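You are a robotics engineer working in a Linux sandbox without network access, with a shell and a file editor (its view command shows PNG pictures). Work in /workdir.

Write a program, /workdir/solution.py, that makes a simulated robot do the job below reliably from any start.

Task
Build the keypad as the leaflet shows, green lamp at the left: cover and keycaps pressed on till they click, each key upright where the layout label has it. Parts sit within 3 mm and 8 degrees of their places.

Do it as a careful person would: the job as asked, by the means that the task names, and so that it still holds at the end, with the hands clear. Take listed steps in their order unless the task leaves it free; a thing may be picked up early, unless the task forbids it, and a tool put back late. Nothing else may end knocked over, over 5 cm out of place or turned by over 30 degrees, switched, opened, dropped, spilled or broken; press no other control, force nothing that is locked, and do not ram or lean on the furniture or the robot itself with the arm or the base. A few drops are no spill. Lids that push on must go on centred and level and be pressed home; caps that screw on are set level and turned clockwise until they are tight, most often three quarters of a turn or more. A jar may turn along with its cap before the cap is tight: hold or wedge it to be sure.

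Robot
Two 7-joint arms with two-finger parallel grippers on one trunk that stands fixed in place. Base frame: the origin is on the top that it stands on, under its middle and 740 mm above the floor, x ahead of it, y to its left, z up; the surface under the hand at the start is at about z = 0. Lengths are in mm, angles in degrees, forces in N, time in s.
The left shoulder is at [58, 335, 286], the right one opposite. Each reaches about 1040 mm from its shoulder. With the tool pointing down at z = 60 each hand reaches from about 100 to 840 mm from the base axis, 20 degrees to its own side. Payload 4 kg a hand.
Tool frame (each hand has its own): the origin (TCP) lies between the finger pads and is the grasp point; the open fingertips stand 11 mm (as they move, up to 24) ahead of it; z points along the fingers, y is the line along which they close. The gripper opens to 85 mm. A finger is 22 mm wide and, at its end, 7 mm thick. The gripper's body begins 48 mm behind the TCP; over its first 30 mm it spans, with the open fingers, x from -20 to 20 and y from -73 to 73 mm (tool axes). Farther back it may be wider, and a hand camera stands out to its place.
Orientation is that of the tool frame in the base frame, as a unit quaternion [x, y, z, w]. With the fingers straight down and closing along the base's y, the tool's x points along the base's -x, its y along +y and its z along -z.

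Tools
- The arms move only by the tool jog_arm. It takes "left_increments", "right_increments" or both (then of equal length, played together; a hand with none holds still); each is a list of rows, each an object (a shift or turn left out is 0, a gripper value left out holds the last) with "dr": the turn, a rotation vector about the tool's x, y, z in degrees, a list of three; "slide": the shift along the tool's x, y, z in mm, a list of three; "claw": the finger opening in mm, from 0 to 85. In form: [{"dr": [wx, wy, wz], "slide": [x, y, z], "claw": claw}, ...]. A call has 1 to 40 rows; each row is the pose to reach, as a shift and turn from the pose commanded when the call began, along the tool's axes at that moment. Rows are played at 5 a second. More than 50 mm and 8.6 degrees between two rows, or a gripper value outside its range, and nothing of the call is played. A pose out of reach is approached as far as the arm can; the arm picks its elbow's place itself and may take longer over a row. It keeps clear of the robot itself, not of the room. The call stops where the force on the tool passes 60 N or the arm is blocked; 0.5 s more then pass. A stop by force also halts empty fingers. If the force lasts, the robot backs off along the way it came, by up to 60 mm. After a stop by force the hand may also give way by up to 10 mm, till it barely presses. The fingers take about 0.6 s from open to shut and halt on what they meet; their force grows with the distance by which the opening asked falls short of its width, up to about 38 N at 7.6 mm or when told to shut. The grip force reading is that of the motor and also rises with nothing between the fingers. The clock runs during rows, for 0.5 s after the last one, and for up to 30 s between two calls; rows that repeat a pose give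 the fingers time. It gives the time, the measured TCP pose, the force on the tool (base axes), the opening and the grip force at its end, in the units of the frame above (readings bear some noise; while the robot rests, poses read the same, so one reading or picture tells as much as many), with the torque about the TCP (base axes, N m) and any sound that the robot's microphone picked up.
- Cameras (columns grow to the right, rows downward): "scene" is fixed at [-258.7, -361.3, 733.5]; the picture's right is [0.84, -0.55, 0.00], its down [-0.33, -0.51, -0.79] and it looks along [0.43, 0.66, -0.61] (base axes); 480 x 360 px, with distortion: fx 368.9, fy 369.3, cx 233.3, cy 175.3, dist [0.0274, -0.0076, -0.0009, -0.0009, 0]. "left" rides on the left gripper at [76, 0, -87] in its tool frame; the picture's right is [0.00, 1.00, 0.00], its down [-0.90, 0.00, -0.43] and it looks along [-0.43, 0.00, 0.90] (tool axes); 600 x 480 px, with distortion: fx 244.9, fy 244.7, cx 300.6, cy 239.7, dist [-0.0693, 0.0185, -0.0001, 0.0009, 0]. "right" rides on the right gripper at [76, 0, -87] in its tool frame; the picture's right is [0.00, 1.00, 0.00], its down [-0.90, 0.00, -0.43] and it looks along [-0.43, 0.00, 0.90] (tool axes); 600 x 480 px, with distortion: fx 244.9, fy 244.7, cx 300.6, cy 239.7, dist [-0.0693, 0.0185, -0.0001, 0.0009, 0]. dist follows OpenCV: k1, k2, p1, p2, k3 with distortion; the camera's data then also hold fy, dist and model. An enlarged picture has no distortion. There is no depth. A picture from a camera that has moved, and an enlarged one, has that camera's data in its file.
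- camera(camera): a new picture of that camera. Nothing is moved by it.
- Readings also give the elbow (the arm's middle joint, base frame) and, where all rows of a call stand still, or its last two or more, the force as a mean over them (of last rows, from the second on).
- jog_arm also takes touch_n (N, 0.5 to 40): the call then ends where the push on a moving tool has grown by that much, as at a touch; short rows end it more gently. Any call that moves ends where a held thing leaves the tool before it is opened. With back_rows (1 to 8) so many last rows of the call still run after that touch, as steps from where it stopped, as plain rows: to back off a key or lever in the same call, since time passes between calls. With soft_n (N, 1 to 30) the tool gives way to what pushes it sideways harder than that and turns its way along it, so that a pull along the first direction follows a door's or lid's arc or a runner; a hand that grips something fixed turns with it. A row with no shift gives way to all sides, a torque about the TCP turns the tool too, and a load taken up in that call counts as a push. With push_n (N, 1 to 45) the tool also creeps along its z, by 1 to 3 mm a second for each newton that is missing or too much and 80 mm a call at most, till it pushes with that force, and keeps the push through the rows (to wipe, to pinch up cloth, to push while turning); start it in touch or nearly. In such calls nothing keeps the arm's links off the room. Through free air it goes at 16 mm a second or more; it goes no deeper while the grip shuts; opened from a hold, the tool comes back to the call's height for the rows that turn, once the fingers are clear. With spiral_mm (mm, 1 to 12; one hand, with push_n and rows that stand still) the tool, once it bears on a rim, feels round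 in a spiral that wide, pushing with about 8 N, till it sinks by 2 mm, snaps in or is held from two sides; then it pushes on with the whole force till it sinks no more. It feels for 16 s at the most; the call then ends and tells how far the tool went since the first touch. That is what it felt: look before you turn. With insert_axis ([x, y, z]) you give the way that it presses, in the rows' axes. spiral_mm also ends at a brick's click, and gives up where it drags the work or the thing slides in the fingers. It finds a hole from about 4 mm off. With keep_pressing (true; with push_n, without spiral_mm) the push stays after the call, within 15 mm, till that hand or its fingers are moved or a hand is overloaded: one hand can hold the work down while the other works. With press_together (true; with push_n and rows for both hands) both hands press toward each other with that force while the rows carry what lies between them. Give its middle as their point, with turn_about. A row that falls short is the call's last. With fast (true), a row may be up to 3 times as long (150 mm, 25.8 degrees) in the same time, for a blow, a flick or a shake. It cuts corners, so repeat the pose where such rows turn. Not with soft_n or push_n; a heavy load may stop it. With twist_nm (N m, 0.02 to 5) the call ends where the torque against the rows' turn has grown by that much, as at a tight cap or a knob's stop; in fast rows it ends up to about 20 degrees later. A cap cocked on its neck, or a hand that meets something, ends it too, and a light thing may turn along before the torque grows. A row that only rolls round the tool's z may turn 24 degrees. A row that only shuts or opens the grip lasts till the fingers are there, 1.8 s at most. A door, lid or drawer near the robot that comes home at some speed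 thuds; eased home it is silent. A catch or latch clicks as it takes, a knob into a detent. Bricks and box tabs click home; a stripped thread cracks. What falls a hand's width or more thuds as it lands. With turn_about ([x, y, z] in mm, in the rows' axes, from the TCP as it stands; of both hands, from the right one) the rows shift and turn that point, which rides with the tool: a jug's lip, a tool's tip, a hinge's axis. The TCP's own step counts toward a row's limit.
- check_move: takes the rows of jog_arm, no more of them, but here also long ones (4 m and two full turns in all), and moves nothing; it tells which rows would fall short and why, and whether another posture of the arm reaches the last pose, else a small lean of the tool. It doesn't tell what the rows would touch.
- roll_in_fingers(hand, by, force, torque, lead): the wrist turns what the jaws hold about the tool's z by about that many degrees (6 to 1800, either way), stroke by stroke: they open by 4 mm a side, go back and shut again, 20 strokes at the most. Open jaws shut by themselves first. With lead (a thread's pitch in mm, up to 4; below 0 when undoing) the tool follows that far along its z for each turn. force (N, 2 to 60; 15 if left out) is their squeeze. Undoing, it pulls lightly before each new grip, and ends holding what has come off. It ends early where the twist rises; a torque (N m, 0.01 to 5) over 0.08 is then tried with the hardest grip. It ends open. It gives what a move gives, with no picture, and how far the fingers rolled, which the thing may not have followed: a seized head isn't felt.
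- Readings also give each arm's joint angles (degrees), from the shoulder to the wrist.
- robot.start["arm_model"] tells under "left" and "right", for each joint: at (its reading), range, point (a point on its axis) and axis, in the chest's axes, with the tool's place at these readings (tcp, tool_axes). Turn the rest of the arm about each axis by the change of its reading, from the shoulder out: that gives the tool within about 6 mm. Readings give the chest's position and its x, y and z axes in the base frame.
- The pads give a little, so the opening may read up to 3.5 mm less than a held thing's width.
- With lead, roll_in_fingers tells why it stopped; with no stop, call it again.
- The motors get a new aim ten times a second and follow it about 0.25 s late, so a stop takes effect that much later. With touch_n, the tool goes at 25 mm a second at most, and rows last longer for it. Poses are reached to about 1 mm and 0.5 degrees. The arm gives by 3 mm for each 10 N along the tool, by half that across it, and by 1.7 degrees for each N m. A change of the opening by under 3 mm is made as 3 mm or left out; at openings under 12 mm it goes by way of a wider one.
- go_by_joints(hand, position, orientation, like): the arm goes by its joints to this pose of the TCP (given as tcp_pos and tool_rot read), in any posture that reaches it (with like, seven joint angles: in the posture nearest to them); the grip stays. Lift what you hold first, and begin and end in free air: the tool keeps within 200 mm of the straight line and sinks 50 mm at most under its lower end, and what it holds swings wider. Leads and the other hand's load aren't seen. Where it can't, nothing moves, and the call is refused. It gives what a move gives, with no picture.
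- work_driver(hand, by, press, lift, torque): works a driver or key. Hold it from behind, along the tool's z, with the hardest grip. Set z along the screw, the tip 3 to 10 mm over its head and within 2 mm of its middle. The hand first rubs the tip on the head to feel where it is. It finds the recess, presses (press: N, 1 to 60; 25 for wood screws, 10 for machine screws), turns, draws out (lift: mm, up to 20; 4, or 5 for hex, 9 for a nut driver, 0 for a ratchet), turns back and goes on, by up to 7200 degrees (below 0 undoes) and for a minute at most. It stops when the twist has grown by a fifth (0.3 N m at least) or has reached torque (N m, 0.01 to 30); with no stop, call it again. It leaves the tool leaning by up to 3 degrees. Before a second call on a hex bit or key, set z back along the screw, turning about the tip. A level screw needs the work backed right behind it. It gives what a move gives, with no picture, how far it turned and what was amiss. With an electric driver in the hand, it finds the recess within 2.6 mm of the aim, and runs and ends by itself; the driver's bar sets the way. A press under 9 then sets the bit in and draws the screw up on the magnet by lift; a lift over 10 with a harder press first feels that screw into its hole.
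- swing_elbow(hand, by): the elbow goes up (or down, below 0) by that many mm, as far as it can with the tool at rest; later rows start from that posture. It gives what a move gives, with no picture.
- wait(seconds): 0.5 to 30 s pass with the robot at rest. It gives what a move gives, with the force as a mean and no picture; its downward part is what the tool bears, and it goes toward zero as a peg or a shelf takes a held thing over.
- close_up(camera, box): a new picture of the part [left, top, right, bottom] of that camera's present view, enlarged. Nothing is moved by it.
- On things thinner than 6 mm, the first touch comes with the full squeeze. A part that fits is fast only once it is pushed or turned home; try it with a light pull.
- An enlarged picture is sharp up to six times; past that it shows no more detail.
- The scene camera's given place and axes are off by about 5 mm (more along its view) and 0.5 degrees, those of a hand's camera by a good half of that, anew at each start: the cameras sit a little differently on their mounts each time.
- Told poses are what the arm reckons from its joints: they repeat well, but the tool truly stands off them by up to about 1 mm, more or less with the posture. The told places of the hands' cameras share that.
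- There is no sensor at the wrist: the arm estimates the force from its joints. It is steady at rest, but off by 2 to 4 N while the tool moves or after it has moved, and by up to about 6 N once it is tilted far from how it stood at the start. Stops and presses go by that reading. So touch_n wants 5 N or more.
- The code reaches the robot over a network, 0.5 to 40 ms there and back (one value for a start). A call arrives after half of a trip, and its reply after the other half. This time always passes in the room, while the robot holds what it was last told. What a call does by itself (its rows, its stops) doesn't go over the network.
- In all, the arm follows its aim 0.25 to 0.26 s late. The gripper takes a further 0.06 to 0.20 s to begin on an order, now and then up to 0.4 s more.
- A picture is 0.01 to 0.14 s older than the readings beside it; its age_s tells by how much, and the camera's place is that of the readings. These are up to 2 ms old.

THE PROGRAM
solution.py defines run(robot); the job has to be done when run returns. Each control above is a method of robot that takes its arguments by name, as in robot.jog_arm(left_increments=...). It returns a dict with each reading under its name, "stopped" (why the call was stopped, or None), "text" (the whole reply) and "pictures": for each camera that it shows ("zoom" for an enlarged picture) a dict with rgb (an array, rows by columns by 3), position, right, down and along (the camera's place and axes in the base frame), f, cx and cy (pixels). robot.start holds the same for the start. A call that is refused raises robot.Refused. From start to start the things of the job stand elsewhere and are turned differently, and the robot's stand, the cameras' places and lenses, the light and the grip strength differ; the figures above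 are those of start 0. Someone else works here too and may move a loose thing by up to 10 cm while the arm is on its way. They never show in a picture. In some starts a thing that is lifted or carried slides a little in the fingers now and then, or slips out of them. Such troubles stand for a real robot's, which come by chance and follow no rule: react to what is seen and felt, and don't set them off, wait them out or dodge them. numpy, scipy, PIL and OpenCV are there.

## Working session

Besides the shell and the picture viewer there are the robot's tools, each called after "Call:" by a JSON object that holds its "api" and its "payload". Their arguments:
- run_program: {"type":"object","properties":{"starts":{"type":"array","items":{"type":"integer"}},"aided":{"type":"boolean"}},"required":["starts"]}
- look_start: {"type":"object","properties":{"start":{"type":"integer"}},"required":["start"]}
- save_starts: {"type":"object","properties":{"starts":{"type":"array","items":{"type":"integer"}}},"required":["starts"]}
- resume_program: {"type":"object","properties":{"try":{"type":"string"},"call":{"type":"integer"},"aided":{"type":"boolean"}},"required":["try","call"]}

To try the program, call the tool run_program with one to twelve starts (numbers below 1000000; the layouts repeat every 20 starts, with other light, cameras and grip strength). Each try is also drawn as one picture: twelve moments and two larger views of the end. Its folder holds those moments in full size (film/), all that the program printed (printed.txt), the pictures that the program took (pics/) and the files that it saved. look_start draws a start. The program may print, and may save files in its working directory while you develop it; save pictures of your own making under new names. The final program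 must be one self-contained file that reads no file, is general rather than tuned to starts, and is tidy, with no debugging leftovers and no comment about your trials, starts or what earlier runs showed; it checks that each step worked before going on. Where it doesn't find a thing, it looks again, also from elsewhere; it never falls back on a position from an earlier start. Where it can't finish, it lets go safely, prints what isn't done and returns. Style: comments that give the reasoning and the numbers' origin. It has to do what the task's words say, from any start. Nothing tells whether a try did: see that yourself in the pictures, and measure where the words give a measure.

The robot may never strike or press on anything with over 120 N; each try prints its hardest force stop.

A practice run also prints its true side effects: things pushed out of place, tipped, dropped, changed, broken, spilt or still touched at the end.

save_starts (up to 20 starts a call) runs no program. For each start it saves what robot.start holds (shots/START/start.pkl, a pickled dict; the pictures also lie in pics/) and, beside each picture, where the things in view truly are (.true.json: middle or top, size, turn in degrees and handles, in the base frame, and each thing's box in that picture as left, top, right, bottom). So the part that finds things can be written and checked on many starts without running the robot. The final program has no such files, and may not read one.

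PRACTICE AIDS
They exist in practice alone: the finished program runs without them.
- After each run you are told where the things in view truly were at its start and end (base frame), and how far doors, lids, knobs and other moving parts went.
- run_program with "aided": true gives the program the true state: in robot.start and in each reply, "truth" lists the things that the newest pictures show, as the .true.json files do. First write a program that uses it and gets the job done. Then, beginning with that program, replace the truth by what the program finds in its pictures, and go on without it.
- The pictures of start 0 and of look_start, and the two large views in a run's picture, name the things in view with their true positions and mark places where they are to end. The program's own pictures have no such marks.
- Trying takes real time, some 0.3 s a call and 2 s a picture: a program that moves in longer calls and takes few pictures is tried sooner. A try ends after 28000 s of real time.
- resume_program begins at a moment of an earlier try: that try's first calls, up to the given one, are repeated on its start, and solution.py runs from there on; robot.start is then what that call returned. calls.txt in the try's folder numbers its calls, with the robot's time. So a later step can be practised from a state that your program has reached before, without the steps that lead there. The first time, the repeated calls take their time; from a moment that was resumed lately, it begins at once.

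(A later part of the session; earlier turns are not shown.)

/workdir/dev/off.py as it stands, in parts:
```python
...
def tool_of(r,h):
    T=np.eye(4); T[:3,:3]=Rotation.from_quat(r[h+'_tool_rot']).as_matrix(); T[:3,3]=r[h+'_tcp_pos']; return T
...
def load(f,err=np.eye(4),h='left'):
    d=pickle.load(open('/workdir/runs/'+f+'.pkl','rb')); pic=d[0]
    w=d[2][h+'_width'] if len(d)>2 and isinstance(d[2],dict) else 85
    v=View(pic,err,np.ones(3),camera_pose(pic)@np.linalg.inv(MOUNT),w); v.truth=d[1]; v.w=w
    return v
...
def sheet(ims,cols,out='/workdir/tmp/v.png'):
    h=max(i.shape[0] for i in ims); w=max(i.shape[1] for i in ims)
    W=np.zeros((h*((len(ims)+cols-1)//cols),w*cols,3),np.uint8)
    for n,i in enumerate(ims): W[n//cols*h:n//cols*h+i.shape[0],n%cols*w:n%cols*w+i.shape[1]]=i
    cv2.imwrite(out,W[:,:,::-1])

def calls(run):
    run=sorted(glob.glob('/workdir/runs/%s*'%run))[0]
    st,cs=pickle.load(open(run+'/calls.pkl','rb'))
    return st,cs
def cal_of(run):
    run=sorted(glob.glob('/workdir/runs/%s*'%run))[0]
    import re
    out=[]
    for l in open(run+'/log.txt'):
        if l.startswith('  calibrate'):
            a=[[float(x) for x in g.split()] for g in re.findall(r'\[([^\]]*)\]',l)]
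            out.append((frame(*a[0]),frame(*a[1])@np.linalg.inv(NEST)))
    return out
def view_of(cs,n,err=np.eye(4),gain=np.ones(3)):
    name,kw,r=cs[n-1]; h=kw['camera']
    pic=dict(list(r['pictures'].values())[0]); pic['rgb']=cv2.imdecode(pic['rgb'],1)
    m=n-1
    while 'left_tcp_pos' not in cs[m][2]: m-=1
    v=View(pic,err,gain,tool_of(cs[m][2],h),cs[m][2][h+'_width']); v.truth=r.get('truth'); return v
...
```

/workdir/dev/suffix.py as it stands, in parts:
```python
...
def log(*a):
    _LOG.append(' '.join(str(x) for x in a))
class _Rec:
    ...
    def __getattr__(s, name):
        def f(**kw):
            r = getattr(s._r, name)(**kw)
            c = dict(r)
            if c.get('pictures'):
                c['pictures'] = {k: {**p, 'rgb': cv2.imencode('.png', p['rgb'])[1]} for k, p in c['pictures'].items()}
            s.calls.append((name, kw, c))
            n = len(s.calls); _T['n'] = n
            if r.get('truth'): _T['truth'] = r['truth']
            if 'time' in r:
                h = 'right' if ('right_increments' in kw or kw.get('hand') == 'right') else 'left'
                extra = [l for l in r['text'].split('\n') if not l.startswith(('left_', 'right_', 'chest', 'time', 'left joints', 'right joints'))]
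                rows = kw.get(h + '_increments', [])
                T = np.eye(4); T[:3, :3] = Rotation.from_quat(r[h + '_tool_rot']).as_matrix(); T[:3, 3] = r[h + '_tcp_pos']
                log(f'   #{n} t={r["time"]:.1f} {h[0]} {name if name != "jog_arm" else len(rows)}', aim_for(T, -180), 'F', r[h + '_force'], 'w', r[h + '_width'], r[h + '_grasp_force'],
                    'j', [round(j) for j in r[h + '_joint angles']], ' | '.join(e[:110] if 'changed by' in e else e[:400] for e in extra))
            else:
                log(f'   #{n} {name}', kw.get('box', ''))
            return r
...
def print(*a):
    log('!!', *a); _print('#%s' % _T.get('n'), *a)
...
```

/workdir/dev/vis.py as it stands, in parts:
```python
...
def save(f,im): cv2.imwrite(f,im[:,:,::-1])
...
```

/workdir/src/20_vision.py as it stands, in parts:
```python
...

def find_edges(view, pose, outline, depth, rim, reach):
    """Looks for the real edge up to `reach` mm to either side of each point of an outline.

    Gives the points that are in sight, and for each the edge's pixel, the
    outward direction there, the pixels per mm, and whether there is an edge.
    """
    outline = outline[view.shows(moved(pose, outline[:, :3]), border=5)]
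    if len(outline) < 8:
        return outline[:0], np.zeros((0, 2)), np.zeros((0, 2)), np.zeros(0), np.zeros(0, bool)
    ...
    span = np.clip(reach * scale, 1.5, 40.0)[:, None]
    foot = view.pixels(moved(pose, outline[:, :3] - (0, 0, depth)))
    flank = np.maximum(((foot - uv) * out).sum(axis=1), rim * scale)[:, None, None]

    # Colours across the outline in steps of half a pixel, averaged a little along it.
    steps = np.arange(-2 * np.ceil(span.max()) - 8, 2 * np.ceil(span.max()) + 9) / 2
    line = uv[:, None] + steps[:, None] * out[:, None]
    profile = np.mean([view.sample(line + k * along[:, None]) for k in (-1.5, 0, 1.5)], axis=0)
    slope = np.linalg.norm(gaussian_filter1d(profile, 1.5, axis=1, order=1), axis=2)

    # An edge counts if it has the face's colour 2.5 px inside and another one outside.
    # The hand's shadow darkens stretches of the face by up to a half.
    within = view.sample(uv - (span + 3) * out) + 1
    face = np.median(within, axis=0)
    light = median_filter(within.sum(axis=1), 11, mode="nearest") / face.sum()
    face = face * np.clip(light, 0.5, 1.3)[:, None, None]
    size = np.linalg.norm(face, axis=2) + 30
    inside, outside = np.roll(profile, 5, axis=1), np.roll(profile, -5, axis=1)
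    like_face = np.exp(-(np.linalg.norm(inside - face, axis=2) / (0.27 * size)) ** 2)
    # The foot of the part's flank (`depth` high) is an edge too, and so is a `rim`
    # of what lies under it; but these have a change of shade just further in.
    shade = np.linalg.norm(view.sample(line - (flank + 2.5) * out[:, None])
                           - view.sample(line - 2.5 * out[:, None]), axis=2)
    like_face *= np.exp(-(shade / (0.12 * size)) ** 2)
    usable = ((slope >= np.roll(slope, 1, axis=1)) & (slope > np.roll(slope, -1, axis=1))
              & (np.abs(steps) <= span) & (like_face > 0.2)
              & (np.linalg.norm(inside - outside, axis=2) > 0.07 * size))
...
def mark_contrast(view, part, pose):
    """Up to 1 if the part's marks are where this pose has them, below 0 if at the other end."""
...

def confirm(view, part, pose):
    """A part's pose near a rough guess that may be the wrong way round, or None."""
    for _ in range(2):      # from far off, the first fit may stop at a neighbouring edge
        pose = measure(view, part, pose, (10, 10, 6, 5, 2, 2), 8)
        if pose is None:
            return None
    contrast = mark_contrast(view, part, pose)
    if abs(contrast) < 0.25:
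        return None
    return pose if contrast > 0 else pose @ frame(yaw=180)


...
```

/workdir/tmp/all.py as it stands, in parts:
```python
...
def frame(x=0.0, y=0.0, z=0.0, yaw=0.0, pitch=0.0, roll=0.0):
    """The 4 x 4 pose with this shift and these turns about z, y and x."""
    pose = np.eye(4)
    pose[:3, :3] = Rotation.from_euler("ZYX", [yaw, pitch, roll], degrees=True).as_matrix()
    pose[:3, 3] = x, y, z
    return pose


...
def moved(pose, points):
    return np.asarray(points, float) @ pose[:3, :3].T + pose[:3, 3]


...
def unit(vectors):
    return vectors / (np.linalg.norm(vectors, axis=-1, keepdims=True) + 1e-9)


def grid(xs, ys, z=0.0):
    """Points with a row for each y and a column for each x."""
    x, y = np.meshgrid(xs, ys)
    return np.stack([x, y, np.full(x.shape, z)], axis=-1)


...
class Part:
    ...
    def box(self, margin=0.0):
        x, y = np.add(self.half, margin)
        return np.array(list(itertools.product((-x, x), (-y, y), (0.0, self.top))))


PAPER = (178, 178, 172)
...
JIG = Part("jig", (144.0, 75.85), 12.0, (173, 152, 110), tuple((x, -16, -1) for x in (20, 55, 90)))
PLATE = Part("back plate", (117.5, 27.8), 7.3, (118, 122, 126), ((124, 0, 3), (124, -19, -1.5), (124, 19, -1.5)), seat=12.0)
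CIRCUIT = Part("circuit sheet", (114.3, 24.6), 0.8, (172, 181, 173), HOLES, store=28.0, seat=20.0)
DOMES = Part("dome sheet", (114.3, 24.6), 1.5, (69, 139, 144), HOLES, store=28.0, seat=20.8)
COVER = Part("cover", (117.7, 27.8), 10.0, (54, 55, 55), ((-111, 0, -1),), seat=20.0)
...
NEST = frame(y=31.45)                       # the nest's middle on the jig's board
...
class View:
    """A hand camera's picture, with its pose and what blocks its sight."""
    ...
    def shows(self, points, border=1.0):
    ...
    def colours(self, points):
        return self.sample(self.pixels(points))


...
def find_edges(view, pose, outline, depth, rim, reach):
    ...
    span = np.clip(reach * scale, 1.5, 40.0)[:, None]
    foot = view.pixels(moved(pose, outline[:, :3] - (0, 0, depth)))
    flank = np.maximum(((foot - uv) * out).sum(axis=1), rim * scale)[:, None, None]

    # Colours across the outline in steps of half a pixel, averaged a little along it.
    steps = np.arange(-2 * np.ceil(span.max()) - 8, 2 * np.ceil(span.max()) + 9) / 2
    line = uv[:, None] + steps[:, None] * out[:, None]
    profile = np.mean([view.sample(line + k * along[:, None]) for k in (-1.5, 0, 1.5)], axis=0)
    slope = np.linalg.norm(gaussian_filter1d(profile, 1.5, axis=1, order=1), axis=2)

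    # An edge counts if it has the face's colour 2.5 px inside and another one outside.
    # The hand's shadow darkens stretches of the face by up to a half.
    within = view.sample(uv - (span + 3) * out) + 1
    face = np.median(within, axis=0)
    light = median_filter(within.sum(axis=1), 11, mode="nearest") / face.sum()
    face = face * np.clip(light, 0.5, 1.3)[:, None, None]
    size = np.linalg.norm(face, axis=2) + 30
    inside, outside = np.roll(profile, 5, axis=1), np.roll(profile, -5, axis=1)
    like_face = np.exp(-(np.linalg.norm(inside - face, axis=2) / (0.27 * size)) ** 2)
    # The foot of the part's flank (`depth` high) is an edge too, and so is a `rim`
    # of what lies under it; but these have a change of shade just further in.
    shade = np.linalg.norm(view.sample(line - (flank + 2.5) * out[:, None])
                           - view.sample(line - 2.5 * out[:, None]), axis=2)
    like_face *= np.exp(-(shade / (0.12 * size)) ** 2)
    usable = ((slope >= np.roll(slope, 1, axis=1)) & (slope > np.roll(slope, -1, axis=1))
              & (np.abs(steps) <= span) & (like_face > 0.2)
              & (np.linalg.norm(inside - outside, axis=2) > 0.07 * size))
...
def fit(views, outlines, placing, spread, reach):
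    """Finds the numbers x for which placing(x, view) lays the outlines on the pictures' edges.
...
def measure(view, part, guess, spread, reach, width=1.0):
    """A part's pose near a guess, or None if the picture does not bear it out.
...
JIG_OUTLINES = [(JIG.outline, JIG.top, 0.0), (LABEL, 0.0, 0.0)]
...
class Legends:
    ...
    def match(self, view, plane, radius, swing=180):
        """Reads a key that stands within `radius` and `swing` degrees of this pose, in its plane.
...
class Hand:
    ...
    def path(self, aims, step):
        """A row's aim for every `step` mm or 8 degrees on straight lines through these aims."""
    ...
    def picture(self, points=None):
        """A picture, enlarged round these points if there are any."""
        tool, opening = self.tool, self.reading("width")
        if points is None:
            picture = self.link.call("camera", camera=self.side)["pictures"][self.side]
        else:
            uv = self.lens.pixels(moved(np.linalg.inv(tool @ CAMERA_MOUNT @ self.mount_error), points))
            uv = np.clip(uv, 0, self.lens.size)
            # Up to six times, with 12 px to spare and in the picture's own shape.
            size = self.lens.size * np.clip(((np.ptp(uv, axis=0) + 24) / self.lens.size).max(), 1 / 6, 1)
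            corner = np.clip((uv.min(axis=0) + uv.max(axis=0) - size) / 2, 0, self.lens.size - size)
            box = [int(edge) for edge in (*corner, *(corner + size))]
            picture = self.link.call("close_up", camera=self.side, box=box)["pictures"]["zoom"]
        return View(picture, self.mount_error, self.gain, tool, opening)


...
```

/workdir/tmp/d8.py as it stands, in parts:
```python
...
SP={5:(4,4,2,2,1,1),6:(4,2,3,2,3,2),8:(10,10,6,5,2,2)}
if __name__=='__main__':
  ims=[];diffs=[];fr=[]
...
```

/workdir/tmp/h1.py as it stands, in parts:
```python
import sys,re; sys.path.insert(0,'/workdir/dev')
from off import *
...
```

View /workdir/tmp/v.png

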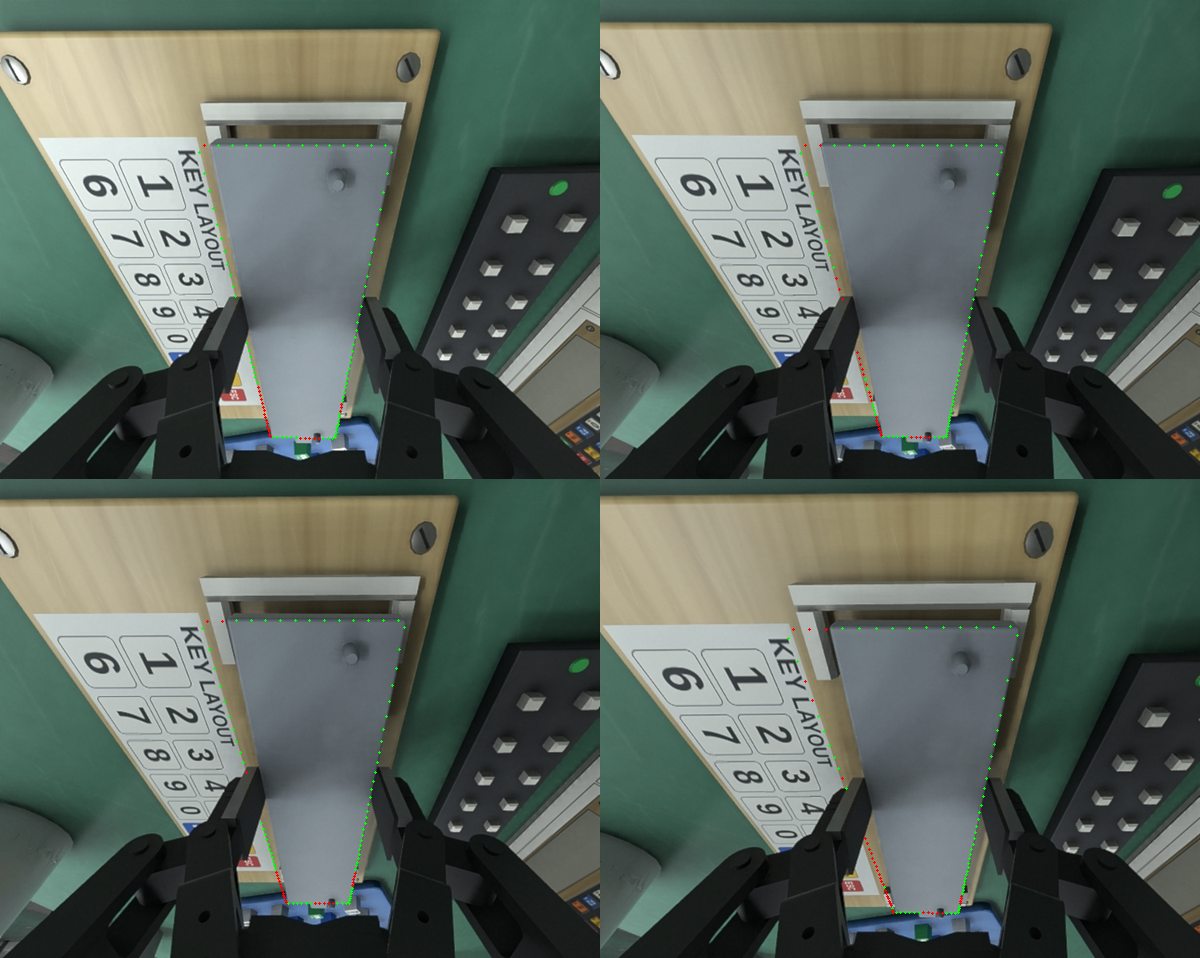

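```bash
cd /workdir; cat > dev/reg.py <<'E'
"""collects all measure() calls of the logged runs for offline regression"""
import sys,re,os; sys.path.insert(0,'/workdir/dev')
from off import *
def nums(s): return np.array([float(x) for x in s.replace(',',' ').split()])
def collect(first=28):
    out=[]
    for d in sorted(glob.glob('/workdir/runs/0*')):
        r=os.path.basename(d)
        if int(r[:3])<first or not os.path.exists(d+'/calls.pkl'): continue
        L=open(d+'/log.txt').read().split('\n')
        if not any(l.startswith('  calibrate') for l in L): continue
        cs=pickle.load(open(d+'/calls.pkl','rb'))[1]
        err={}; gain={}; n=None; hand=None; jigs={}
        for l in L:
            m=re.match(r'   #(\d+) (camera|close_up)',l)
            if m: n=int(m.group(1)); hand=cs[n-1][1]['camera']
            if l.startswith('  calibrate'):
                a=[nums(g) for g in re.findall(r'\[([^\]]*)\]',l)]
                err[hand]=frame(*a[0]); jig=frame(*a[1])@np.linalg.inv(NEST); jigs[hand]=jig
                v=view_of(cs,n,err[hand]); blank=moved(jig,grid(np.linspace(-20,100,25),[-14,-17],JIG.top))
                gain[hand]=PAPER/np.median(v.colours(blank)[v.shows(blank)],axis=0) if v.shows(blank).any() else np.ones(3)
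            m=re.match(r"  measure (back plate|circuit sheet|dome sheet|cover) (\d) \[([^\]]*)\] \('vs guess', array\(\[([^\]]*)\]\)\)(.*)",l)
            if m and hand in err and cs[n-1][0]=='close_up':
                p=frame(*nums(m.group(3))); g=p@np.linalg.inv(frame(*nums(m.group(4))))
                if out and out[-1]['run']==r and out[-1]['n']==n: continue
                name,kw,rep=cs[n-1]; k=n-1
                while 'left_tcp_pos' not in cs[k][2]: k-=1
                pic=dict(rep['pictures']['zoom'])
                w=cs[k][2][hand+'_width']; held=cs[k][2][hand+'_grasp_force']>2.5
                out.append(dict(run=r,n=n,part=m.group(1),reach=int(m.group(2)),guess=g,old=p,pic=pic,err=err[hand],gain=gain[hand],tool=tool_of(cs[k][2],hand),w=w,held=held,truth=m.group(5),jig=jigs[hand]))
    return out
PARTS={p.name:p for p in (PLATE,CIRCUIT,DOMES,COVER)}
def view(c):
    pic=dict(c['pic']); pic['rgb']=cv2.imdecode(pic['rgb'],1)
    return View(pic,c['err'],c['gain'],c['tool'],c['w'])
def args(c):
    part=PARTS[c['part']]
    if c['held']: return part,c['guess'],(4,2,3,2,3,2),c['reach'],(25/49 if part is DOMES else 1.0)
    return part,c['guess'],((10,10,6,5,2,2) if c['reach']==8 else (4,4,2,2,1,1)),c['reach'],1.0
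if __name__=='__main__':
    C=collect(); pickle.dump(C,open('/workdir/tmp/reg.pkl','wb'))
    import collections; print(len(C),collections.Counter((c['part'],c['held']) for c in C))
E
time python3 dev/reg.py
```

```text
928 Counter({('back plate', False): 194, ('dome sheet', False): 169, ('cover', False): 141, ('circuit sheet', False): 117, ('back plate', True): 100, ('cover', True): 77, ('dome sheet', True): 66, ('circuit sheet', True): 64})
real	0m3.973s
user	0m2.339s
sys	0m1.582s
```

```bash
cd /workdir; cat > tmp/h3.py <<'E'
import sys,warnings; warnings.simplefilter('ignore'); sys.path.insert(0,'/workdir/dev'); sys.path.insert(0,'/workdir/tmp')
from h2 import *
A=np.load('tmp/reg_1_1.npy'); B=np.load('tmp/reg_2.5_2.npy')
d=np.abs(A[:,:6]-B[:,:6])@np.array([1,1,.5,2,1,.3])
first=[i for i,c in enumerate(C) if c['held'] and not (C[i-1]['held'] and C[i-1]['run']==c['run'])]
for p in PARTS:
    I=[i for i in first if C[i]['part']==p]
    print(p,len(I),'old',A[I,:6].mean(0),A[I,:6].std(0),'\n      new',B[I,:6].mean(0),B[I,:6].std(0))
for i in np.argsort(-d)[:45]:
    c=C[i]
    if c['part']=='back plate' and c['held']: continue
    print(i,c['run'],c['n'],c['part'],c['held'],c['reach'],A[i],B[i])
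print()
for i in np.argsort(B[:,7]):
    c=C[i]
    if c['part']=='back plate' and c['held'] and B[i,7]<0.8: print(i,c['run'],c['n'],c['part'],c['held'],c['reach'],A[i],B[i])
E
python3 tmp/h3.py
```

```text
back plate 44 old [ 0.22 -0.37  0.11  0.08  0.08 -0.12] [1.14 0.75 1.02 0.27 0.72 0.28] 
      new [ 0.4  -0.2  -0.24  0.08  0.01 -0.13] [0.92 0.74 0.75 0.24 0.59 0.29]
circuit sheet 37 old [ 0.03  0.06 -0.03  0.09 -0.02  0.  ] [0.3  0.35 0.26 0.28 0.2  0.19] 
      new [ 0.03  0.06 -0.03  0.09 -0.02  0.  ] [0.3  0.35 0.26 0.28 0.19 0.19]
dome sheet 37 old [-0.35  0.07  0.06  0.08 -0.04 -0.04] [0.6  0.46 0.45 0.23 0.85 0.12] 
      new [-0.28  0.05 -0.06  0.09 -0.11 -0.05] [0.58 0.45 0.61 0.24 1.08 0.12]
cover 44 old [ 0.11  0.02  0.19  0.04 -0.09 -0.05] [0.34 0.43 0.42 0.25 0.27 0.22] 
      new [ 0.12  0.02  0.16  0.04 -0.09 -0.05] [0.33 0.43 0.4  0.25 0.27 0.22]
215 028_start9 43 back plate False 8 [  2.18 -11.07   9.17   0.78   1.04   2.72   0.49   0.42] [  0.22 -13.03  11.8   -0.21  -0.02   2.78   0.64   0.78]
371 038_start18 151 back plate False 8 [ 0.56 -1.73  1.03 -0.56  1.33 -0.73  0.8   0.97] [-4.87 -1.59  1.29 -0.57  1.25 -0.33  0.81  0.95]
352 038_start18 55 back plate False 8 [ 0.52 -2.15  0.65  0.13  1.31 -0.23  0.79  0.97] [-5.03 -2.18  0.63  0.13  1.27 -0.31  0.83  1.  ]
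330 038_start17 97 dome sheet False 8 [ 2.45  2.29  2.54 -0.17  1.23  2.52  0.71  0.76] [ 0.89  2.62  2.58 -0.    0.22  4.62  0.86  0.83]
94 028_start3 15 back plate False 8 [-0.01 -1.56 -0.12 -0.4   0.01  0.    0.33   nan] [-0.    0.31  0.02  0.54 -0.02 -0.    0.25   nan]
331 038_start17 104 dome sheet False 8 [ 2.11 -1.13  0.3   0.06 -0.17 -2.23  0.83  0.79] [ 3.56 -0.96  0.04 -0.23  0.88 -0.9   0.81  0.83]
911 045_start49 84 circuit sheet False 8 [-6.84  0.09  0.21  0.07 -1.38 -0.04  0.52  0.43] [-7.17  0.25  3.37 -0.06  0.02 -0.03  0.73  0.81]
566 044_start19 87 dome sheet True 8 [-0.13  0.64 -0.49 -0.02 -3.5  -0.18  0.69  0.38] [ 0.33  0.32 -2.67  0.22 -4.83 -0.23  0.75  0.61]
216 028_start9 49 back plate False 8 [  9.85   6.26 -13.99  -0.14   0.03  -1.39   0.76   0.97] [ 12.73   6.1  -13.35  -0.19  -0.11  -1.64   0.87   0.95]
618 045_start16 144 dome sheet False 8 [ 1.11  0.71  0.52 -0.12  1.12  0.16  0.77  0.79] [-0.36  0.84  0.2  -0.05  0.02  1.33  0.83  0.81]
673 045_start18 151 dome sheet False 8 [-2.8  -0.08  0.17  0.15 -2.07 -0.1   0.75  0.76] [-1.37  0.06 -0.08  0.06 -0.96  1.01  0.83  0.79]
575 044_start19 135 cover False 8 [-0.92 -1.87  1.25 -0.38 -0.1   0.41  0.91  0.75] [ 0.3  -1.74  1.4  -0.78  0.81 -0.1   0.87  0.65]
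544 038_start31 136 dome sheet False 8 [-0.07  1.29  1.72 -0.07  0.01  1.01  0.79  0.83] [ 1.08  1.49  1.29 -0.21  0.78  3.04  0.82  0.83]
418 038_start22 181 dome sheet False 8 [1.26 0.98 0.63 0.05 0.97 0.09 0.79 0.83] [-0.15  1.08  0.2   0.09 -0.04  1.41  0.78  0.83]
67 028_start12 69 dome sheet True 6 [ 0.04  0.23  1.57  0.34 -1.3   0.05  0.69  0.57] [ 0.04  0.05 -1.4   0.42 -2.62 -0.07  0.82  0.75]
671 045_start18 130 dome sheet False 8 [ 0.08  0.13  0.1   0.04  0.07 -0.01  0.8   0.83] [-1.27  0.29 -0.08  0.09 -0.92  1.06  0.83  0.81]
670 045_start18 118 dome sheet False 8 [-0.13 -0.2  -0.02 -0.05  0.02 -0.03  0.82  0.83] [-1.44 -0.05 -0.22  0.02 -0.95  1.09  0.83  0.81]
545 038_start31 146 dome sheet False 8 [ 3.82  1.23 -4.38 -0.48  0.73  0.67  0.72  0.76] [ 2.5   1.14 -4.68 -0.54 -0.33 -0.02  0.71  0.79]
672 045_start18 143 dome sheet False 8 [-0.12 -0.12 -0.07  0.01 -0.05  0.11  0.78  0.76] [-1.4   0.03 -0.24  0.06 -1.    1.1   0.82  0.76]
2 028_start1 22 back plate False 8 [ 5.47  0.15  0.07 -0.36 -0.39 -0.02  0.83  0.94] [ 8.25  0.14  0.09 -0.35 -0.42  0.01  0.82  0.97]
290 038_start15 115 dome sheet False 8 [-0.08 -0.14 -0.12  0.05  0.17 -0.17  0.83  0.83] [-1.27 -0.01 -0.37  0.09 -0.7   1.02  0.83  0.83]
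292 038_start15 135 dome sheet False 8 [ 0.01  0.05  0.03 -0.    0.01 -0.07  0.83  0.83] [-1.2   0.17 -0.21  0.03 -0.85  1.07  0.83  0.83]
372 038_start18 154 back plate False 5 [ 0.3   2.16 -0.21 -0.1  -0.11 -0.07  0.86  0.95] [ 2.63  2.17 -0.27 -0.11 -0.06 -0.02  0.8   0.97]
291 038_start15 125 dome sheet False 8 [-0.15 -0.14 -0.08 -0.    0.03  0.08  0.78  0.79] [-1.2  -0.03 -0.27  0.03 -0.71  1.03  0.83  0.83]
365 038_start18 128 back plate False 8 [ 0.82 -5.51  2.78 -0.26 -0.36 -1.27  0.81  0.82] [ 1.68 -5.59  3.19 -0.32  0.31 -1.93  0.86  0.95]

370 038_start18 141 back plate True 6 [ 1.37  0.84 -1.22  0.08 -0.51  0.51  0.74  0.7 ] [ 1.36  0.86 -1.21  0.09 -0.51  0.52  0.72  0.6 ]
627 045_start17 55 back plate True 6 [-1.68 -0.63  1.69  0.35  2.66 -0.11  0.66  0.32] [ 3.06  2.36 -6.67 -0.59 -0.75 -0.34  0.77  0.69]
726 045_start23 50 back plate True 6 [ 0.24  0.07 -0.55  0.09 -0.02 -0.04  0.83  0.72] [ 0.27  0.08 -0.52  0.09 -0.01  0.06  0.83  0.75]
606 045_start16 86 back plate True 6 [ 0.34 -1.14  0.26  0.22 -0.36  0.11  0.88  0.89] [ 0.01 -0.99 -0.15  0.37 -0.19  0.05  0.85  0.77]
810 045_start34 47 back plate True 6 [ 2.7  -0.56 -1.76  0.28 -0.65 -0.38  0.82  0.81] [ 2.7  -0.58 -1.77  0.29 -0.65 -0.35  0.8   0.78]
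```

```bash
cd /workdir; cat > tmp/h4.py <<'E'
import sys,warnings; warnings.simplefilter('ignore'); sys.path.insert(0,'/workdir/dev'); sys.path.insert(0,'/workdir/tmp')
from h2 import *
def variant2(k,slope):
    s=base
    s=s.replace("np.linalg.norm(inside - face, axis=2) / (0.27 * size)","np.linalg.norm(_sf(inside - face,face,%f), axis=2) / (0.27 * size)"%(k))
    s=s.replace("gaussian_filter1d(profile, 1.5, axis=1, order=1)","_st(gaussian_filter1d(profile, 1.5, axis=1, order=1),%f)"%slope)
    S._st=lambda d,k: k*d-(k-1)*d.mean(axis=-1,keepdims=True)
    S._sf=lambda d,f,k: k*d-(k-1)*unit(f)*(d*unit(f)).sum(axis=-1,keepdims=True)
    exec(s,S.__dict__)
cv2.setNumThreads(1)
for v in [(2.5,2),(2,2),(2,1)]:
    variant2(*v)
    with mp.Pool(2) as P: R=np.array(P.map(one,C))
    np.save('/workdir/tmp/regf_%s.npy'%'_'.join(map(str,v)),R); report(v,R); print(R[[566,67,627]])
variant(2.5,2); ims=[]
for i in (566,67): 
    c=C[i]; print(c['truth']); ims.append(why(view(c),*args(c)))
variant(1,1)
for i in (566,67): 
    c=C[i]; ims.append(why(view(c),*args(c)))
sheet(ims,2)
E
OMP_NUM_THREADS=1 OPENBLAS_NUM_THREADS=1 python3 tmp/h4.py 2>&1 | grep -v Warn
```

```text
== (2.5, 2)
back plate     1 n=100 on 0.882 minside mean 0.900 p5 0.80 mean [ 0.4   0.11 -0.64  0.03 -0.08 -0.1 ] sd [1.01 0.74 1.25 0.22 0.55 0.25]
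circuit sheet  1 n= 64 on 0.871 minside mean 0.928 p5 0.87 mean [ 0.01  0.02 -0.01  0.06 -0.01 -0.01] sd [0.26 0.31 0.24 0.22 0.15 0.18]
dome sheet     1 n= 66 on 0.779 minside mean 0.682 p5 0.59 mean [-0.17  0.   -0.04  0.06 -0.09 -0.06] sd [0.5  0.38 0.62 0.19 0.85 0.12]
cover          1 n= 77 on 0.884 minside mean 0.906 p5 0.73 mean [ 0.07  0.    0.15  0.03 -0.06 -0.01] sd [0.35 0.36 0.37 0.2  0.23 0.21]
back plate     0 n= 47 on 0.912 minside mean 0.985 p5 0.93 mean [ 0.05 -0.12 -0.59 -0.03 -0.06 -0.01] sd [1.68 1.03 0.79 0.08 0.38 0.11]
circuit sheet  0 n= 38 on 0.889 minside mean 0.966 p5 0.95 mean [ 0.12  0.13 -0.33  0.01  0.04 -0.03] sd [0.79 1.02 0.54 0.08 0.18 0.1 ]
dome sheet     0 n= 44 on 0.844 minside mean 0.824 p5 0.79 mean [ 0.07  0.11 -0.37 -0.01  0.05  0.03] sd [0.84 1.06 0.5  0.05 0.22 0.09]
cover          0 n= 44 on 0.927 minside mean 0.936 p5 0.88 mean [-0.05  0.02 -0.4   0.03 -0.18 -0.03] sd [0.79 0.67 0.48 0.14 0.41 0.11]
[[ 0.32  0.32 -2.68  0.22 -4.83 -0.23  0.75  0.61]
 [ 0.04  0.05 -1.4   0.42 -2.62 -0.08  0.83  0.78]
 [ 3.06  2.36 -6.67 -0.59 -0.75 -0.34  0.78  0.72]]
== (2, 2)
back plate     1 n=100 on 0.882 minside mean 0.900 p5 0.81 mean [ 0.4   0.11 -0.64  0.03 -0.08 -0.1 ] sd [1.01 0.74 1.25 0.22 0.55 0.25]
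circuit sheet  1 n= 64 on 0.871 minside mean 0.928 p5 0.87 mean [ 0.01  0.02 -0.01  0.06 -0.01 -0.01] sd [0.26 0.31 0.24 0.22 0.15 0.18]
dome sheet     1 n= 66 on 0.781 minside mean 0.678 p5 0.59 mean [-0.17  0.    0.01  0.06 -0.08 -0.06] sd [0.5  0.38 0.52 0.19 0.76 0.12]
cover          1 n= 77 on 0.884 minside mean 0.906 p5 0.73 mean [ 0.07  0.01  0.15  0.03 -0.06 -0.01] sd [0.35 0.36 0.37 0.2  0.23 0.21]
back plate     0 n= 47 on 0.912 minside mean 0.985 p5 0.93 mean [ 0.05 -0.12 -0.59 -0.03 -0.06 -0.01] sd [1.68 1.03 0.79 0.08 0.38 0.11]
circuit sheet  0 n= 38 on 0.889 minside mean 0.966 p5 0.95 mean [ 0.12  0.13 -0.33  0.01  0.04 -0.03] sd [0.79 1.02 0.54 0.08 0.18 0.1 ]
dome sheet     0 n= 44 on 0.846 minside mean 0.823 p5 0.79 mean [ 0.06  0.11 -0.37 -0.01  0.05  0.03] sd [0.84 1.06 0.5  0.05 0.21 0.09]
cover          0 n= 44 on 0.927 minside mean 0.935 p5 0.88 mean [-0.06  0.02 -0.4   0.03 -0.18 -0.03] sd [0.79 0.67 0.48 0.14 0.41 0.11]
[[ 0.49  0.45  0.19  0.11 -3.77 -0.16  0.68  0.49]
 [ 0.04  0.05 -1.41  0.41 -2.62 -0.07  0.83  0.78]
 [ 3.06  2.36 -6.67 -0.59 -0.75 -0.34  0.77  0.69]]
== (2, 1)
back plate     1 n=100 on 0.872 minside mean 0.882 p5 0.78 mean [ 0.41  0.09 -0.67  0.02 -0.08 -0.1 ] sd [1.01 0.74 1.24 0.22 0.55 0.26]
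circuit sheet  1 n= 64 on 0.872 minside mean 0.930 p5 0.87 mean [ 0.01  0.02 -0.02  0.06 -0.01 -0.01] sd [0.26 0.31 0.24 0.22 0.15 0.18]
dome sheet     1 n= 66 on 0.779 minside mean 0.673 p5 0.57 mean [-0.2   0.   -0.03  0.06 -0.07 -0.06] sd [0.51 0.38 0.52 0.19 0.75 0.12]
cover          1 n= 77 on 0.880 minside mean 0.901 p5 0.74 mean [ 0.06  0.    0.17  0.03 -0.06 -0.01] sd [0.36 0.36 0.38 0.2  0.23 0.21]
back plate     0 n= 47 on 0.912 minside mean 0.981 p5 0.93 mean [ 0.   -0.12 -0.6  -0.03 -0.06 -0.01] sd [1.65 1.03 0.79 0.08 0.39 0.11]
circuit sheet  0 n= 38 on 0.889 minside mean 0.966 p5 0.95 mean [ 0.12  0.13 -0.33  0.01  0.04 -0.03] sd [0.79 1.02 0.54 0.08 0.18 0.1 ]
dome sheet     0 n= 44 on 0.840 minside mean 0.819 p5 0.77 mean [ 0.05  0.11 -0.36 -0.    0.05  0.03] sd [0.83 1.05 0.49 0.05 0.2  0.09]
cover          0 n= 44 on 0.922 minside mean 0.919 p5 0.85 mean [-0.08 -0.   -0.43  0.02 -0.17 -0.02] sd [0.81 0.68 0.49 0.15 0.41 0.11]
[[-0.09  0.62 -0.45 -0.   -3.51 -0.12  0.64  0.35]
 [ 0.    0.05 -1.44  0.42 -2.64 -0.04  0.82  0.78]
 [ 3.06  2.35 -6.67 -0.6  -0.75 -0.37  0.77  0.72]]
 [([324.0, 240.0, 39.0], -90.0, 5, [27.0, 51.0])]
[ 0.33  0.32 -2.67  0.22 -4.83 -0.23  0.01] [(42, 35), (36, 22), (16, 15), (16, 12)] [ 56.   106.22 110.98] like 0.74 marks 0.53
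 [([325.0, 289.0, 37.0], -89.0, 3, [29.0, 46.0])]
[ 0.04  0.05 -1.4   0.42 -2.62 -0.07  0.01] [(38, 36), (36, 27), (16, 15), (16, 11)] [ 52.56  98.69 103.38] like 0.63 marks 0.40
[-0.13  0.64 -0.49 -0.02 -3.5  -0.18  0.  ] [(42, 34), (37, 14), (16, 15), (16, 14)] [ 53.31  97.55 100.8 ] like 0.55 marks 0.31
[ 0.04  0.23  1.57  0.34 -1.3   0.05 -0.01] [(42, 34), (37, 21), (16, 15), (16, 6)] [53.19 93.7  97.17] like 0.40 marks 0.24
```

View /workdir/tmp/v.png

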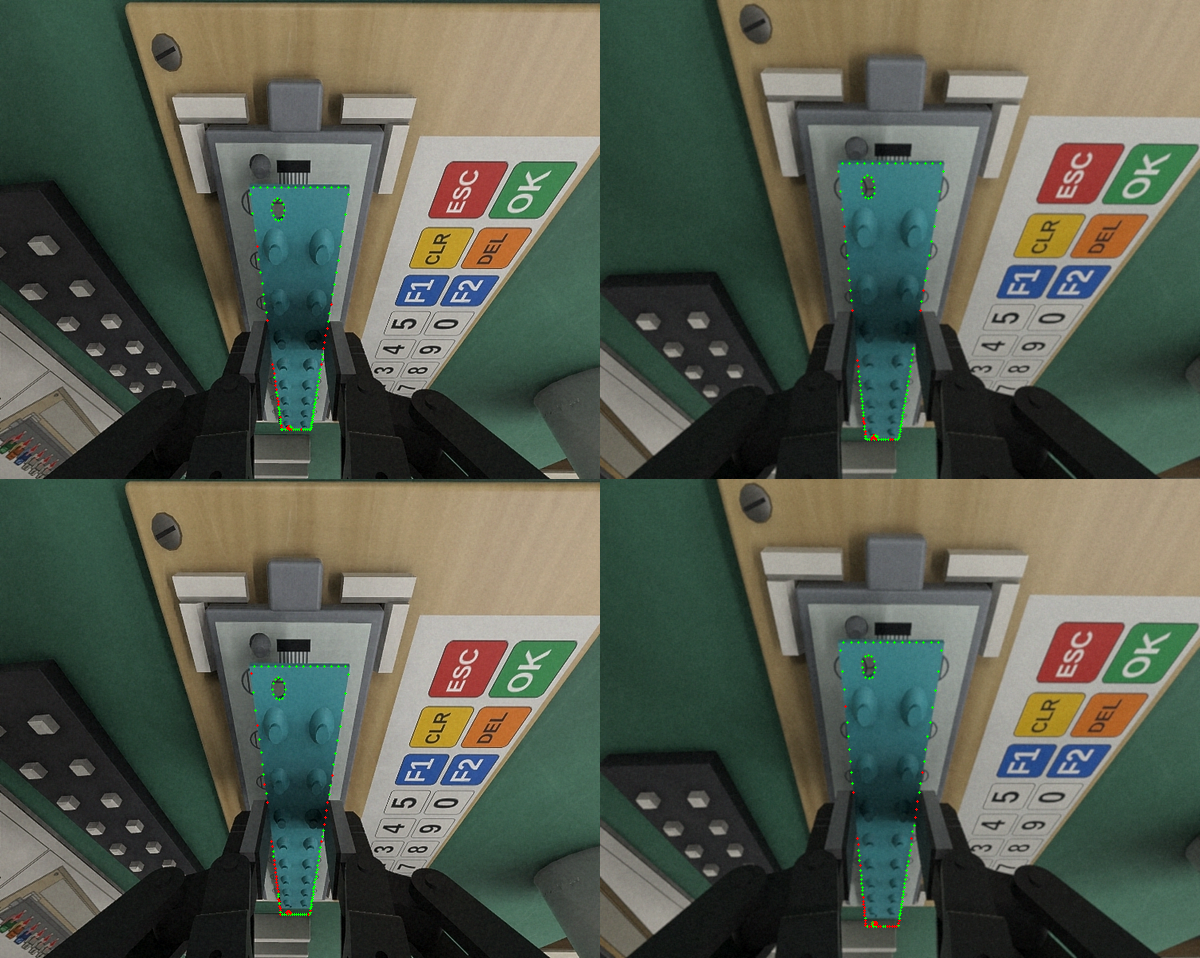

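```bash
cd /workdir; cat > tmp/h5.py <<'E'
import sys,warnings; warnings.simplefilter('ignore'); sys.path.insert(0,'/workdir/dev'); sys.path.insert(0,'/workdir/tmp')
from h2 import *
cv2.setNumThreads(1)
def sj(c):
    v=view(c); p=c['old']; part=PARTS[c['part']]
    if c['held']: v.blinds.append((p,*part.box(2)[[0,-1]]))
    x,pts,on=fit([v],JIG_OUTLINES,lambda x,_: c['jig']@frame(*x),(1.2,1.2,.5,.2),2.6)
    return np.r_[x,on.mean()]
D=[c for c in C if int(c['run'][:3])>=44 and np.linalg.norm((c['old']-c['jig']@NEST)[:2,3])<10]
out=[]
for v in [(1,1),(2.5,2.5)]:
    variant(*v)
    with mp.Pool(2) as P: R=np.array(P.map(sj,D))
    out.append(R); print(v,len(D),np.nanmean(R,0),np.nanstd(R,0))
d=out[1]-out[0]; print(np.nanmean(d,0),np.nanstd(d,0),np.nanmax(np.abs(d),0))
with mp.Pool(2) as P: R=np.array(P.map(one,C))
report(v,R)
E
OMP_NUM_THREADS=1 OPENBLAS_NUM_THREADS=1 python3 tmp/h5.py 2>&1 | grep -v Warn
```

```text
(1, 1) 242 [ 0.06  0.   -0.11 -0.02  0.87] [0.28 0.32 0.18 0.04 0.08]
(2.5, 2.5) 242 [ 0.05  0.   -0.1  -0.01  0.87] [0.29 0.32 0.18 0.03 0.08]
[-0.    0.    0.01  0.    0.  ] [0.09 0.02 0.02 0.01 0.02] [0.93 0.07 0.09 0.03 0.13]
== (2.5, 2.5)
back plate     1 n=100 on 0.883 minside mean 0.902 p5 0.81 mean [ 0.38  0.12 -0.62  0.03 -0.08 -0.1 ] sd [1.01 0.74 1.25 0.22 0.55 0.25]
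circuit sheet  1 n= 64 on 0.870 minside mean 0.927 p5 0.86 mean [ 0.01  0.02 -0.01  0.06 -0.01 -0.01] sd [0.26 0.31 0.24 0.22 0.15 0.18]
dome sheet     1 n= 66 on 0.766 minside mean 0.663 p5 0.55 mean [-0.13  0.   -0.04  0.06 -0.08 -0.05] sd [0.48 0.37 0.64 0.19 0.88 0.13]
cover          1 n= 77 on 0.886 minside mean 0.907 p5 0.73 mean [ 0.06  0.01  0.15  0.03 -0.05 -0.01] sd [0.35 0.36 0.38 0.2  0.23 0.21]
back plate     0 n= 47 on 0.913 minside mean 0.985 p5 0.93 mean [ 0.05 -0.12 -0.57 -0.03 -0.06 -0.01] sd [1.68 1.03 0.79 0.08 0.38 0.11]
circuit sheet  0 n= 38 on 0.889 minside mean 0.966 p5 0.95 mean [ 0.12  0.13 -0.33  0.01  0.04 -0.03] sd [0.79 1.02 0.54 0.08 0.18 0.1 ]
dome sheet     0 n= 44 on 0.843 minside mean 0.821 p5 0.79 mean [ 0.07  0.11 -0.37 -0.01  0.06  0.02] sd [0.84 1.06 0.49 0.05 0.21 0.09]
cover          0 n= 44 on 0.929 minside mean 0.942 p5 0.88 mean [-0.04  0.03 -0.38  0.04 -0.19 -0.03] sd [0.78 0.67 0.47 0.14 0.41 0.11]
```

```bash
cd /workdir; python3 - <<'E'
import re
def sub(f,a,b):
    s=open(f).read(); assert s.count(a)==1,(f,a,s.count(a)); open(f,'w').write(s.replace(a,b))
V='src/20_vision.py'
sub(V,'''def find_edges(view''','''def contrast(difference):
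    """The size of a difference in colour. Hue counts most: grey plate and wood are equally bright."""
    grey = difference.mean(axis=-1, keepdims=True)
    return np.linalg.norm(grey + 2.5 * (difference - grey), axis=-1)


def find_edges(view''')
sub(V,"slope = np.linalg.norm(gaussian_filter1d(profile, 1.5, axis=1, order=1), axis=2)","slope = contrast(gaussian_filter1d(profile, 1.5, axis=1, order=1))")
sub(V,"np.exp(-(np.linalg.norm(inside - face, axis=2) / (0.27 * size)) ** 2)","np.exp(-(contrast(inside - face) / (0.27 * size)) ** 2)")
sub(V,'''def confirm(view, part, pose):
    """A part's pose near a rough guess that may be the wrong way round, or None."""
    for _ in range(2):      # from far off, the first fit may stop at a neighbouring edge
        pose = measure(view, part, pose, (10, 10, 6, 5, 2, 2), 8)
        if pose is None:
            return None
    contrast = mark_contrast(view, part, pose)
    if abs(contrast) < 0.25:
        return None
    return pose if contrast > 0 else pose @ frame(yaw=180)
''','''def refine(view, part, pose):
    """A part's pose near a rough guess, or None."""
    for _ in range(2):      # from far off, the first fit may stop at a neighbouring edge
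        if pose is not None:
            pose = measure(view, part, pose, (10, 10, 6, 5, 2, 2), 8)
    return pose


def confirm(view, part, pose):
    """The same for a guess that may be the wrong way round."""
    pose = refine(view, part, pose)
    way_round = 0 if pose is None else mark_contrast(view, part, pose)
    if abs(way_round) < 0.25:
        return None
    return pose if way_round > 0 else pose @ frame(yaw=180)
''')
E
grep -n "heard" runs/045_start49/log.txt | cut -c1-260 | head -20
for r in 045_start45 045_start34; do grep -n -B14 -m1 "no good view" runs/$r/log.txt | cut -c1-200; done
```

```text
251:   #161 t=243.4 l 4 [ 276.3   538.9    54.2  -359.65   -0.46] F [-3.0, -2.2, 25.6] w 0.0 25.3 j [-33, 28, 15, 134, -20, 20, -115] heard: snap
252:   #162 t=245.7 l 9 [ 276.5   539.8    67.4  -359.65   -0.46] F [-0.4, -0.3, -1.2] w 0.0 28.7 j [-32, 25, 16, 133, -17, 23, -118] heard: pop
255:   #165 t=251.1 l 4 [275.5  538.5   54.1   -0.23   0.23] F [-5.1, -0.9, 25.7] w 0.0 25.8 j [-34, 28, 14, 133, -18, 22, -116] heard: snap
291:   #192 t=302.3 l 11 [ 289.6   634.2    69.2  -180.      0.11] F [-1.0, -1.4, 16.3] w 0.0 25.6 j [-60, 32, -10, 117, 10, 32, 43] heard: snap
308:   #206 t=340.8 l 2 [ 292.7   607.9    64.7  -180.02  -22.49] F [-1.0, -2.1, 13.4] w 16.8 35.7 j [-33, 40, 8, 106, 12, 52, 32] the left tool went since the first touch: [-2.9, 2.2, -3.3] | heard: pop
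309:   #207 t=342.5 l 2 [ 292.5   607.9    64.8  -180.13  -22.49] F [-0.7, 0.4, 2.8] w 22.2 0.1 j [-33, 40, 8, 106, 12, 52, 32] heard: snap
341:   #234 t=398.5 l 4 [ 289.9   579.8    68.3  -179.77   -0.11] F [-2.9, -4.0, 28.6] w 0.0 25.9 j [-48, 28, -1, 125, 1, 27, 46] heard: snap
365:   #254 t=435.6 l 4 [ 289.3   552.9    68.3  -180.      0.11] F [-0.6, -1.3, 29.0] w 0.0 25.6 j [-46, 26, -2, 129, 2, 24, 42] heard: snap
390:   #275 t=475.4 l 11 [289.5  526.1   68.9  -90.16   0.  ] F [-0.8, -1.9, 17.1] w 0.0 25.6 j [-24, 26, 22, 132, -23, 25, -26] heard: snap
414:   #295 t=513.2 l 11 [ 289.6   499.3    68.6  -180.      0.34] F [0.1, -1.1, 18.5] w 0.0 26.0 j [-37, 24, 0, 135, 0, 21, 37] heard: snap
453:   #327 t=583.6 l 11 [ 289.    472.3    68.6  -180.     -0.11] F [-1.9, -0.1, 16.9] w 0.0 26.3 j [-38, 23, -7, 137, 8, 20, 24] heard: snap
477:   #347 t=612.2 l 4 [ 289.1   445.4    68.3  -179.77    0.  ] F [-2.6, -1.8, 28.2] w 0.0 25.6 j [-33, 22, -7, 140, 10, 19, 17] heard: snap
500:   #366 t=639.0 l 11 [ 262.2   632.8    68.6  -179.77    0.34] F [-1.3, -1.2, 13.5] w 0.0 26.8 j [-63, 30, -8, 120, 8, 30, 49] heard: snap
524:   #386 t=680.0 l 4 [ 262.4   607.4    68.5  -270.08   -0.  ] F [-2.0, -3.9, 22.9] w 0.0 26.1 j [-61, 29, -10, 124, 10, 28, 134] heard: snap
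550:   #408 t=720.6 l 4 [ 262.1  579.1   68.5 -180.     0. ] F [-2.9, -3.2, 23.3] w 0.0 26.1 j [-41, 27, 14, 129, -14, 26, 66] heard: snap
576:   #430 t=768.5 l 4 [ 262.4   552.9    68.6  -180.     -0.11] F [-1.7, -3.1, 22.9] w 0.0 25.6 j [-46, 25, 2, 132, -2, 23, 50] heard: snap
600:   #450 t=813.4 l 4 [262.2  525.6   68.7  -90.16  -0.08] F [-1.4, -3.8, 25.8] w 0.0 25.5 j [-27, 24, 23, 136, -26, 23, -18] heard: snap
626:   #472 t=852.6 l 4 [ 262.    499.3    68.6  -180.      0.11] F [-4.1, -2.6, 28.4] w 0.0 25.6 j [-38, 22, 2, 139, -2, 19, 43] heard: snap
650:   #492 t=891.1 l 11 [261.9  465.2   69.8  -89.9   -9.82] F [-1.8, -1.4, 16.1] w 0.0 26.0 j [-26, 24, 23, 137, -32, 31, -14] heard: snap
673:   #511 t=927.4 l 4 [ 256.2   445.     69.7  -180.13   -9.98] F [-1.6, 0.0, 26.0] w 0.0 26.1 j [-18, 24, 9, 137, 2, 28, 24] heard: snap
246-  measure jig 8 [292.16 -12.97  -6.42  89.4   -1.48  -0.49] ('vs guess', array([ 2.83,  1.4 , -6.42, -0.6 , -1.48, -0.49])) 
247-  measure jig 8 [291.46  -9.45  -8.94  89.91  -0.06   0.17] ('vs guess', array([ 3.45,  0.76, -2.61,  0.51,  1.42,  0.67])) 
248-   #171 t=267.4 r swing_elbow [ 355.7   -12.6   137.4  -359.9     9.87] F [-4.3, 0.4, -0.2] w 85.3 0.0 j [37, 33, -8, 96, -3, 58, 138] right hand out of reach, approached as far as the arm can: ro
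249-   #172 t=269.4 r 7 [291.9  -12.6  151.3   -0.11 -15.74] F [-1.7, 0.0, 0.7] w 85.3 0.1 j [74, 19, 11, 119, 18, 36, 103] 
250-   #173 close_up [63, 0, 537, 378]
251-  measure jig 8 [294.38 -12.46  -3.55  89.91  -0.05  -0.34] ('vs guess', array([ 3.34, -0.82, -3.55, -0.09, -0.05, -0.34])) 
252-  measure jig 8 [294.39 -12.45  -3.58  89.91  -0.05  -0.36] ('vs guess', array([ 0.01, -0.01, -0.03, -0.  ,  0.01, -0.02])) 
253-   #174 t=272.9 r 14 [309.5  -12.5  148.8  -93.9  -22.43] F [-1.4, 2.2, -1.4] w 85.3 0.1 j [78, 39, 31, 91, -6, 73, 38] 
254-   #175 t=274.0 r swing_elbow [309.3  -12.5  149.   -93.72 -22.35] F [-0.8, 1.5, -1.0] w 85.3 0.1 j [74, 38, 24, 90, -2, 73, 35] right hand out of reach, approached as far as the arm can: row 1
255-   #176 t=277.1 r 13 [ 325.7   -12.6   148.3  -180.28  -28.24] F [-3.2, 2.9, -0.4] w 85.3 0.0 j [59, 43, 37, 88, -36, 86, -12] 
256-   #177 t=278.6 r swing_elbow [ 325.7   -12.6   148.3  -180.17  -28.24] F [-0.9, 1.7, -1.7] w 85.3 0.0 j [49, 40, 20, 88, -27, 80, -20] right hand out of reach, approached as far as the arm can: r
257-   #178 close_up [47, 0, 558, 408]
258-  measure jig 8 [290.09 -11.05  -4.34  90.05   0.34  -1.97] ('vs guess', array([ 1.75,  6.47, -4.34,  0.05,  0.34, -1.97])) 
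259-  measure jig 8 [290.16 -10.89  -4.23  90.04   0.35  -2.04] ('vs guess', array([ 0.16, -0.08,  0.11, -0.  ,  0.01, -0.07])) 
260:!! key 2 of the far row: the right camera gets no good view of the jig; trying again
408-   #299 t=487.2 r swing_elbow [ 211.9   238.3   147.9  -179.99   -2.75] F [-0.8, 3.9, -1.6] w 85.1 0.1 j [83, 47, 20, 67, -18, 70, -63] right hand out of reach, approached as far as the arm can: r
409-   #300 close_up [82, 0, 517, 348]
410-  measure jig 8 [238.68 237.18  -7.41  89.62  -1.39  -0.92] ('vs guess', array([ 2.45,  1.67, -7.41, -0.38, -1.39, -0.92])) 
411-  measure jig 8 [238.66 237.17  -7.44  89.61  -1.42  -0.94] ('vs guess', array([-0.01,  0.02, -0.04, -0.01, -0.03, -0.02])) 
412-   #301 t=488.1 r swing_elbow [ 211.9   238.2   147.8  -179.99   -2.86] F [-0.8, 3.8, -1.6] w 85.1 0.1 j [83, 47, 20, 67, -18, 70, -63] right hand out of reach, approached as far as the arm can: r
413-   #302 t=490.2 r 8 [ 228.2   234.1   204.7  -134.82   -2.57] F [-0.7, 3.4, -0.4] w 85.1 0.1 j [77, 44, 10, 59, -8, 79, -23] 
414-   #303 t=492.3 r 8 [243.2  231.4  259.7  -90.09  -3.41] F [-0.5, 1.9, -1.7] w 85.1 0.0 j [72, 44, 0, 49, 1, 90, 18] 
415-   #304 close_up [135, 12, 466, 277]
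416-  measure jig 8 [242.37 234.29  -5.64  90.28   0.21   0.1 ] ('vs guess', array([ 2.55,  0.98, -5.64,  0.28,  0.21,  0.1 ])) 
417-  measure jig 8 [242.37 234.3   -5.68  90.28   0.23   0.1 ] ('vs guess', array([ 0.01,  0.  , -0.04,  0.  ,  0.02,  0.01])) 
418-   #305 t=494.6 r 8 [242.5  234.6  205.6  -45.2   -9.31] F [0.2, 4.4, -0.7] w 85.1 0.1 j [74, 48, -5, 54, 12, 84, 56] 
419-   #306 t=496.7 r 8 [ 241.9   237.9   151.2  -360.    -16.33] F [-0.2, 1.0, -2.3] w 85.1 0.0 j [74, 45, -12, 72, 27, 64, 85] 
420-   #307 close_up [61, 0, 539, 382]
421-  measure jig 8 [247.33 237.07  -5.79  90.28   0.19  -0.25] ('vs guess', array([ 5.34, -0.98, -5.79,  0.28,  0.19, -0.25])) 
422:!! key 1 of the near row: the right camera gets no good view of the jig; trying again
```

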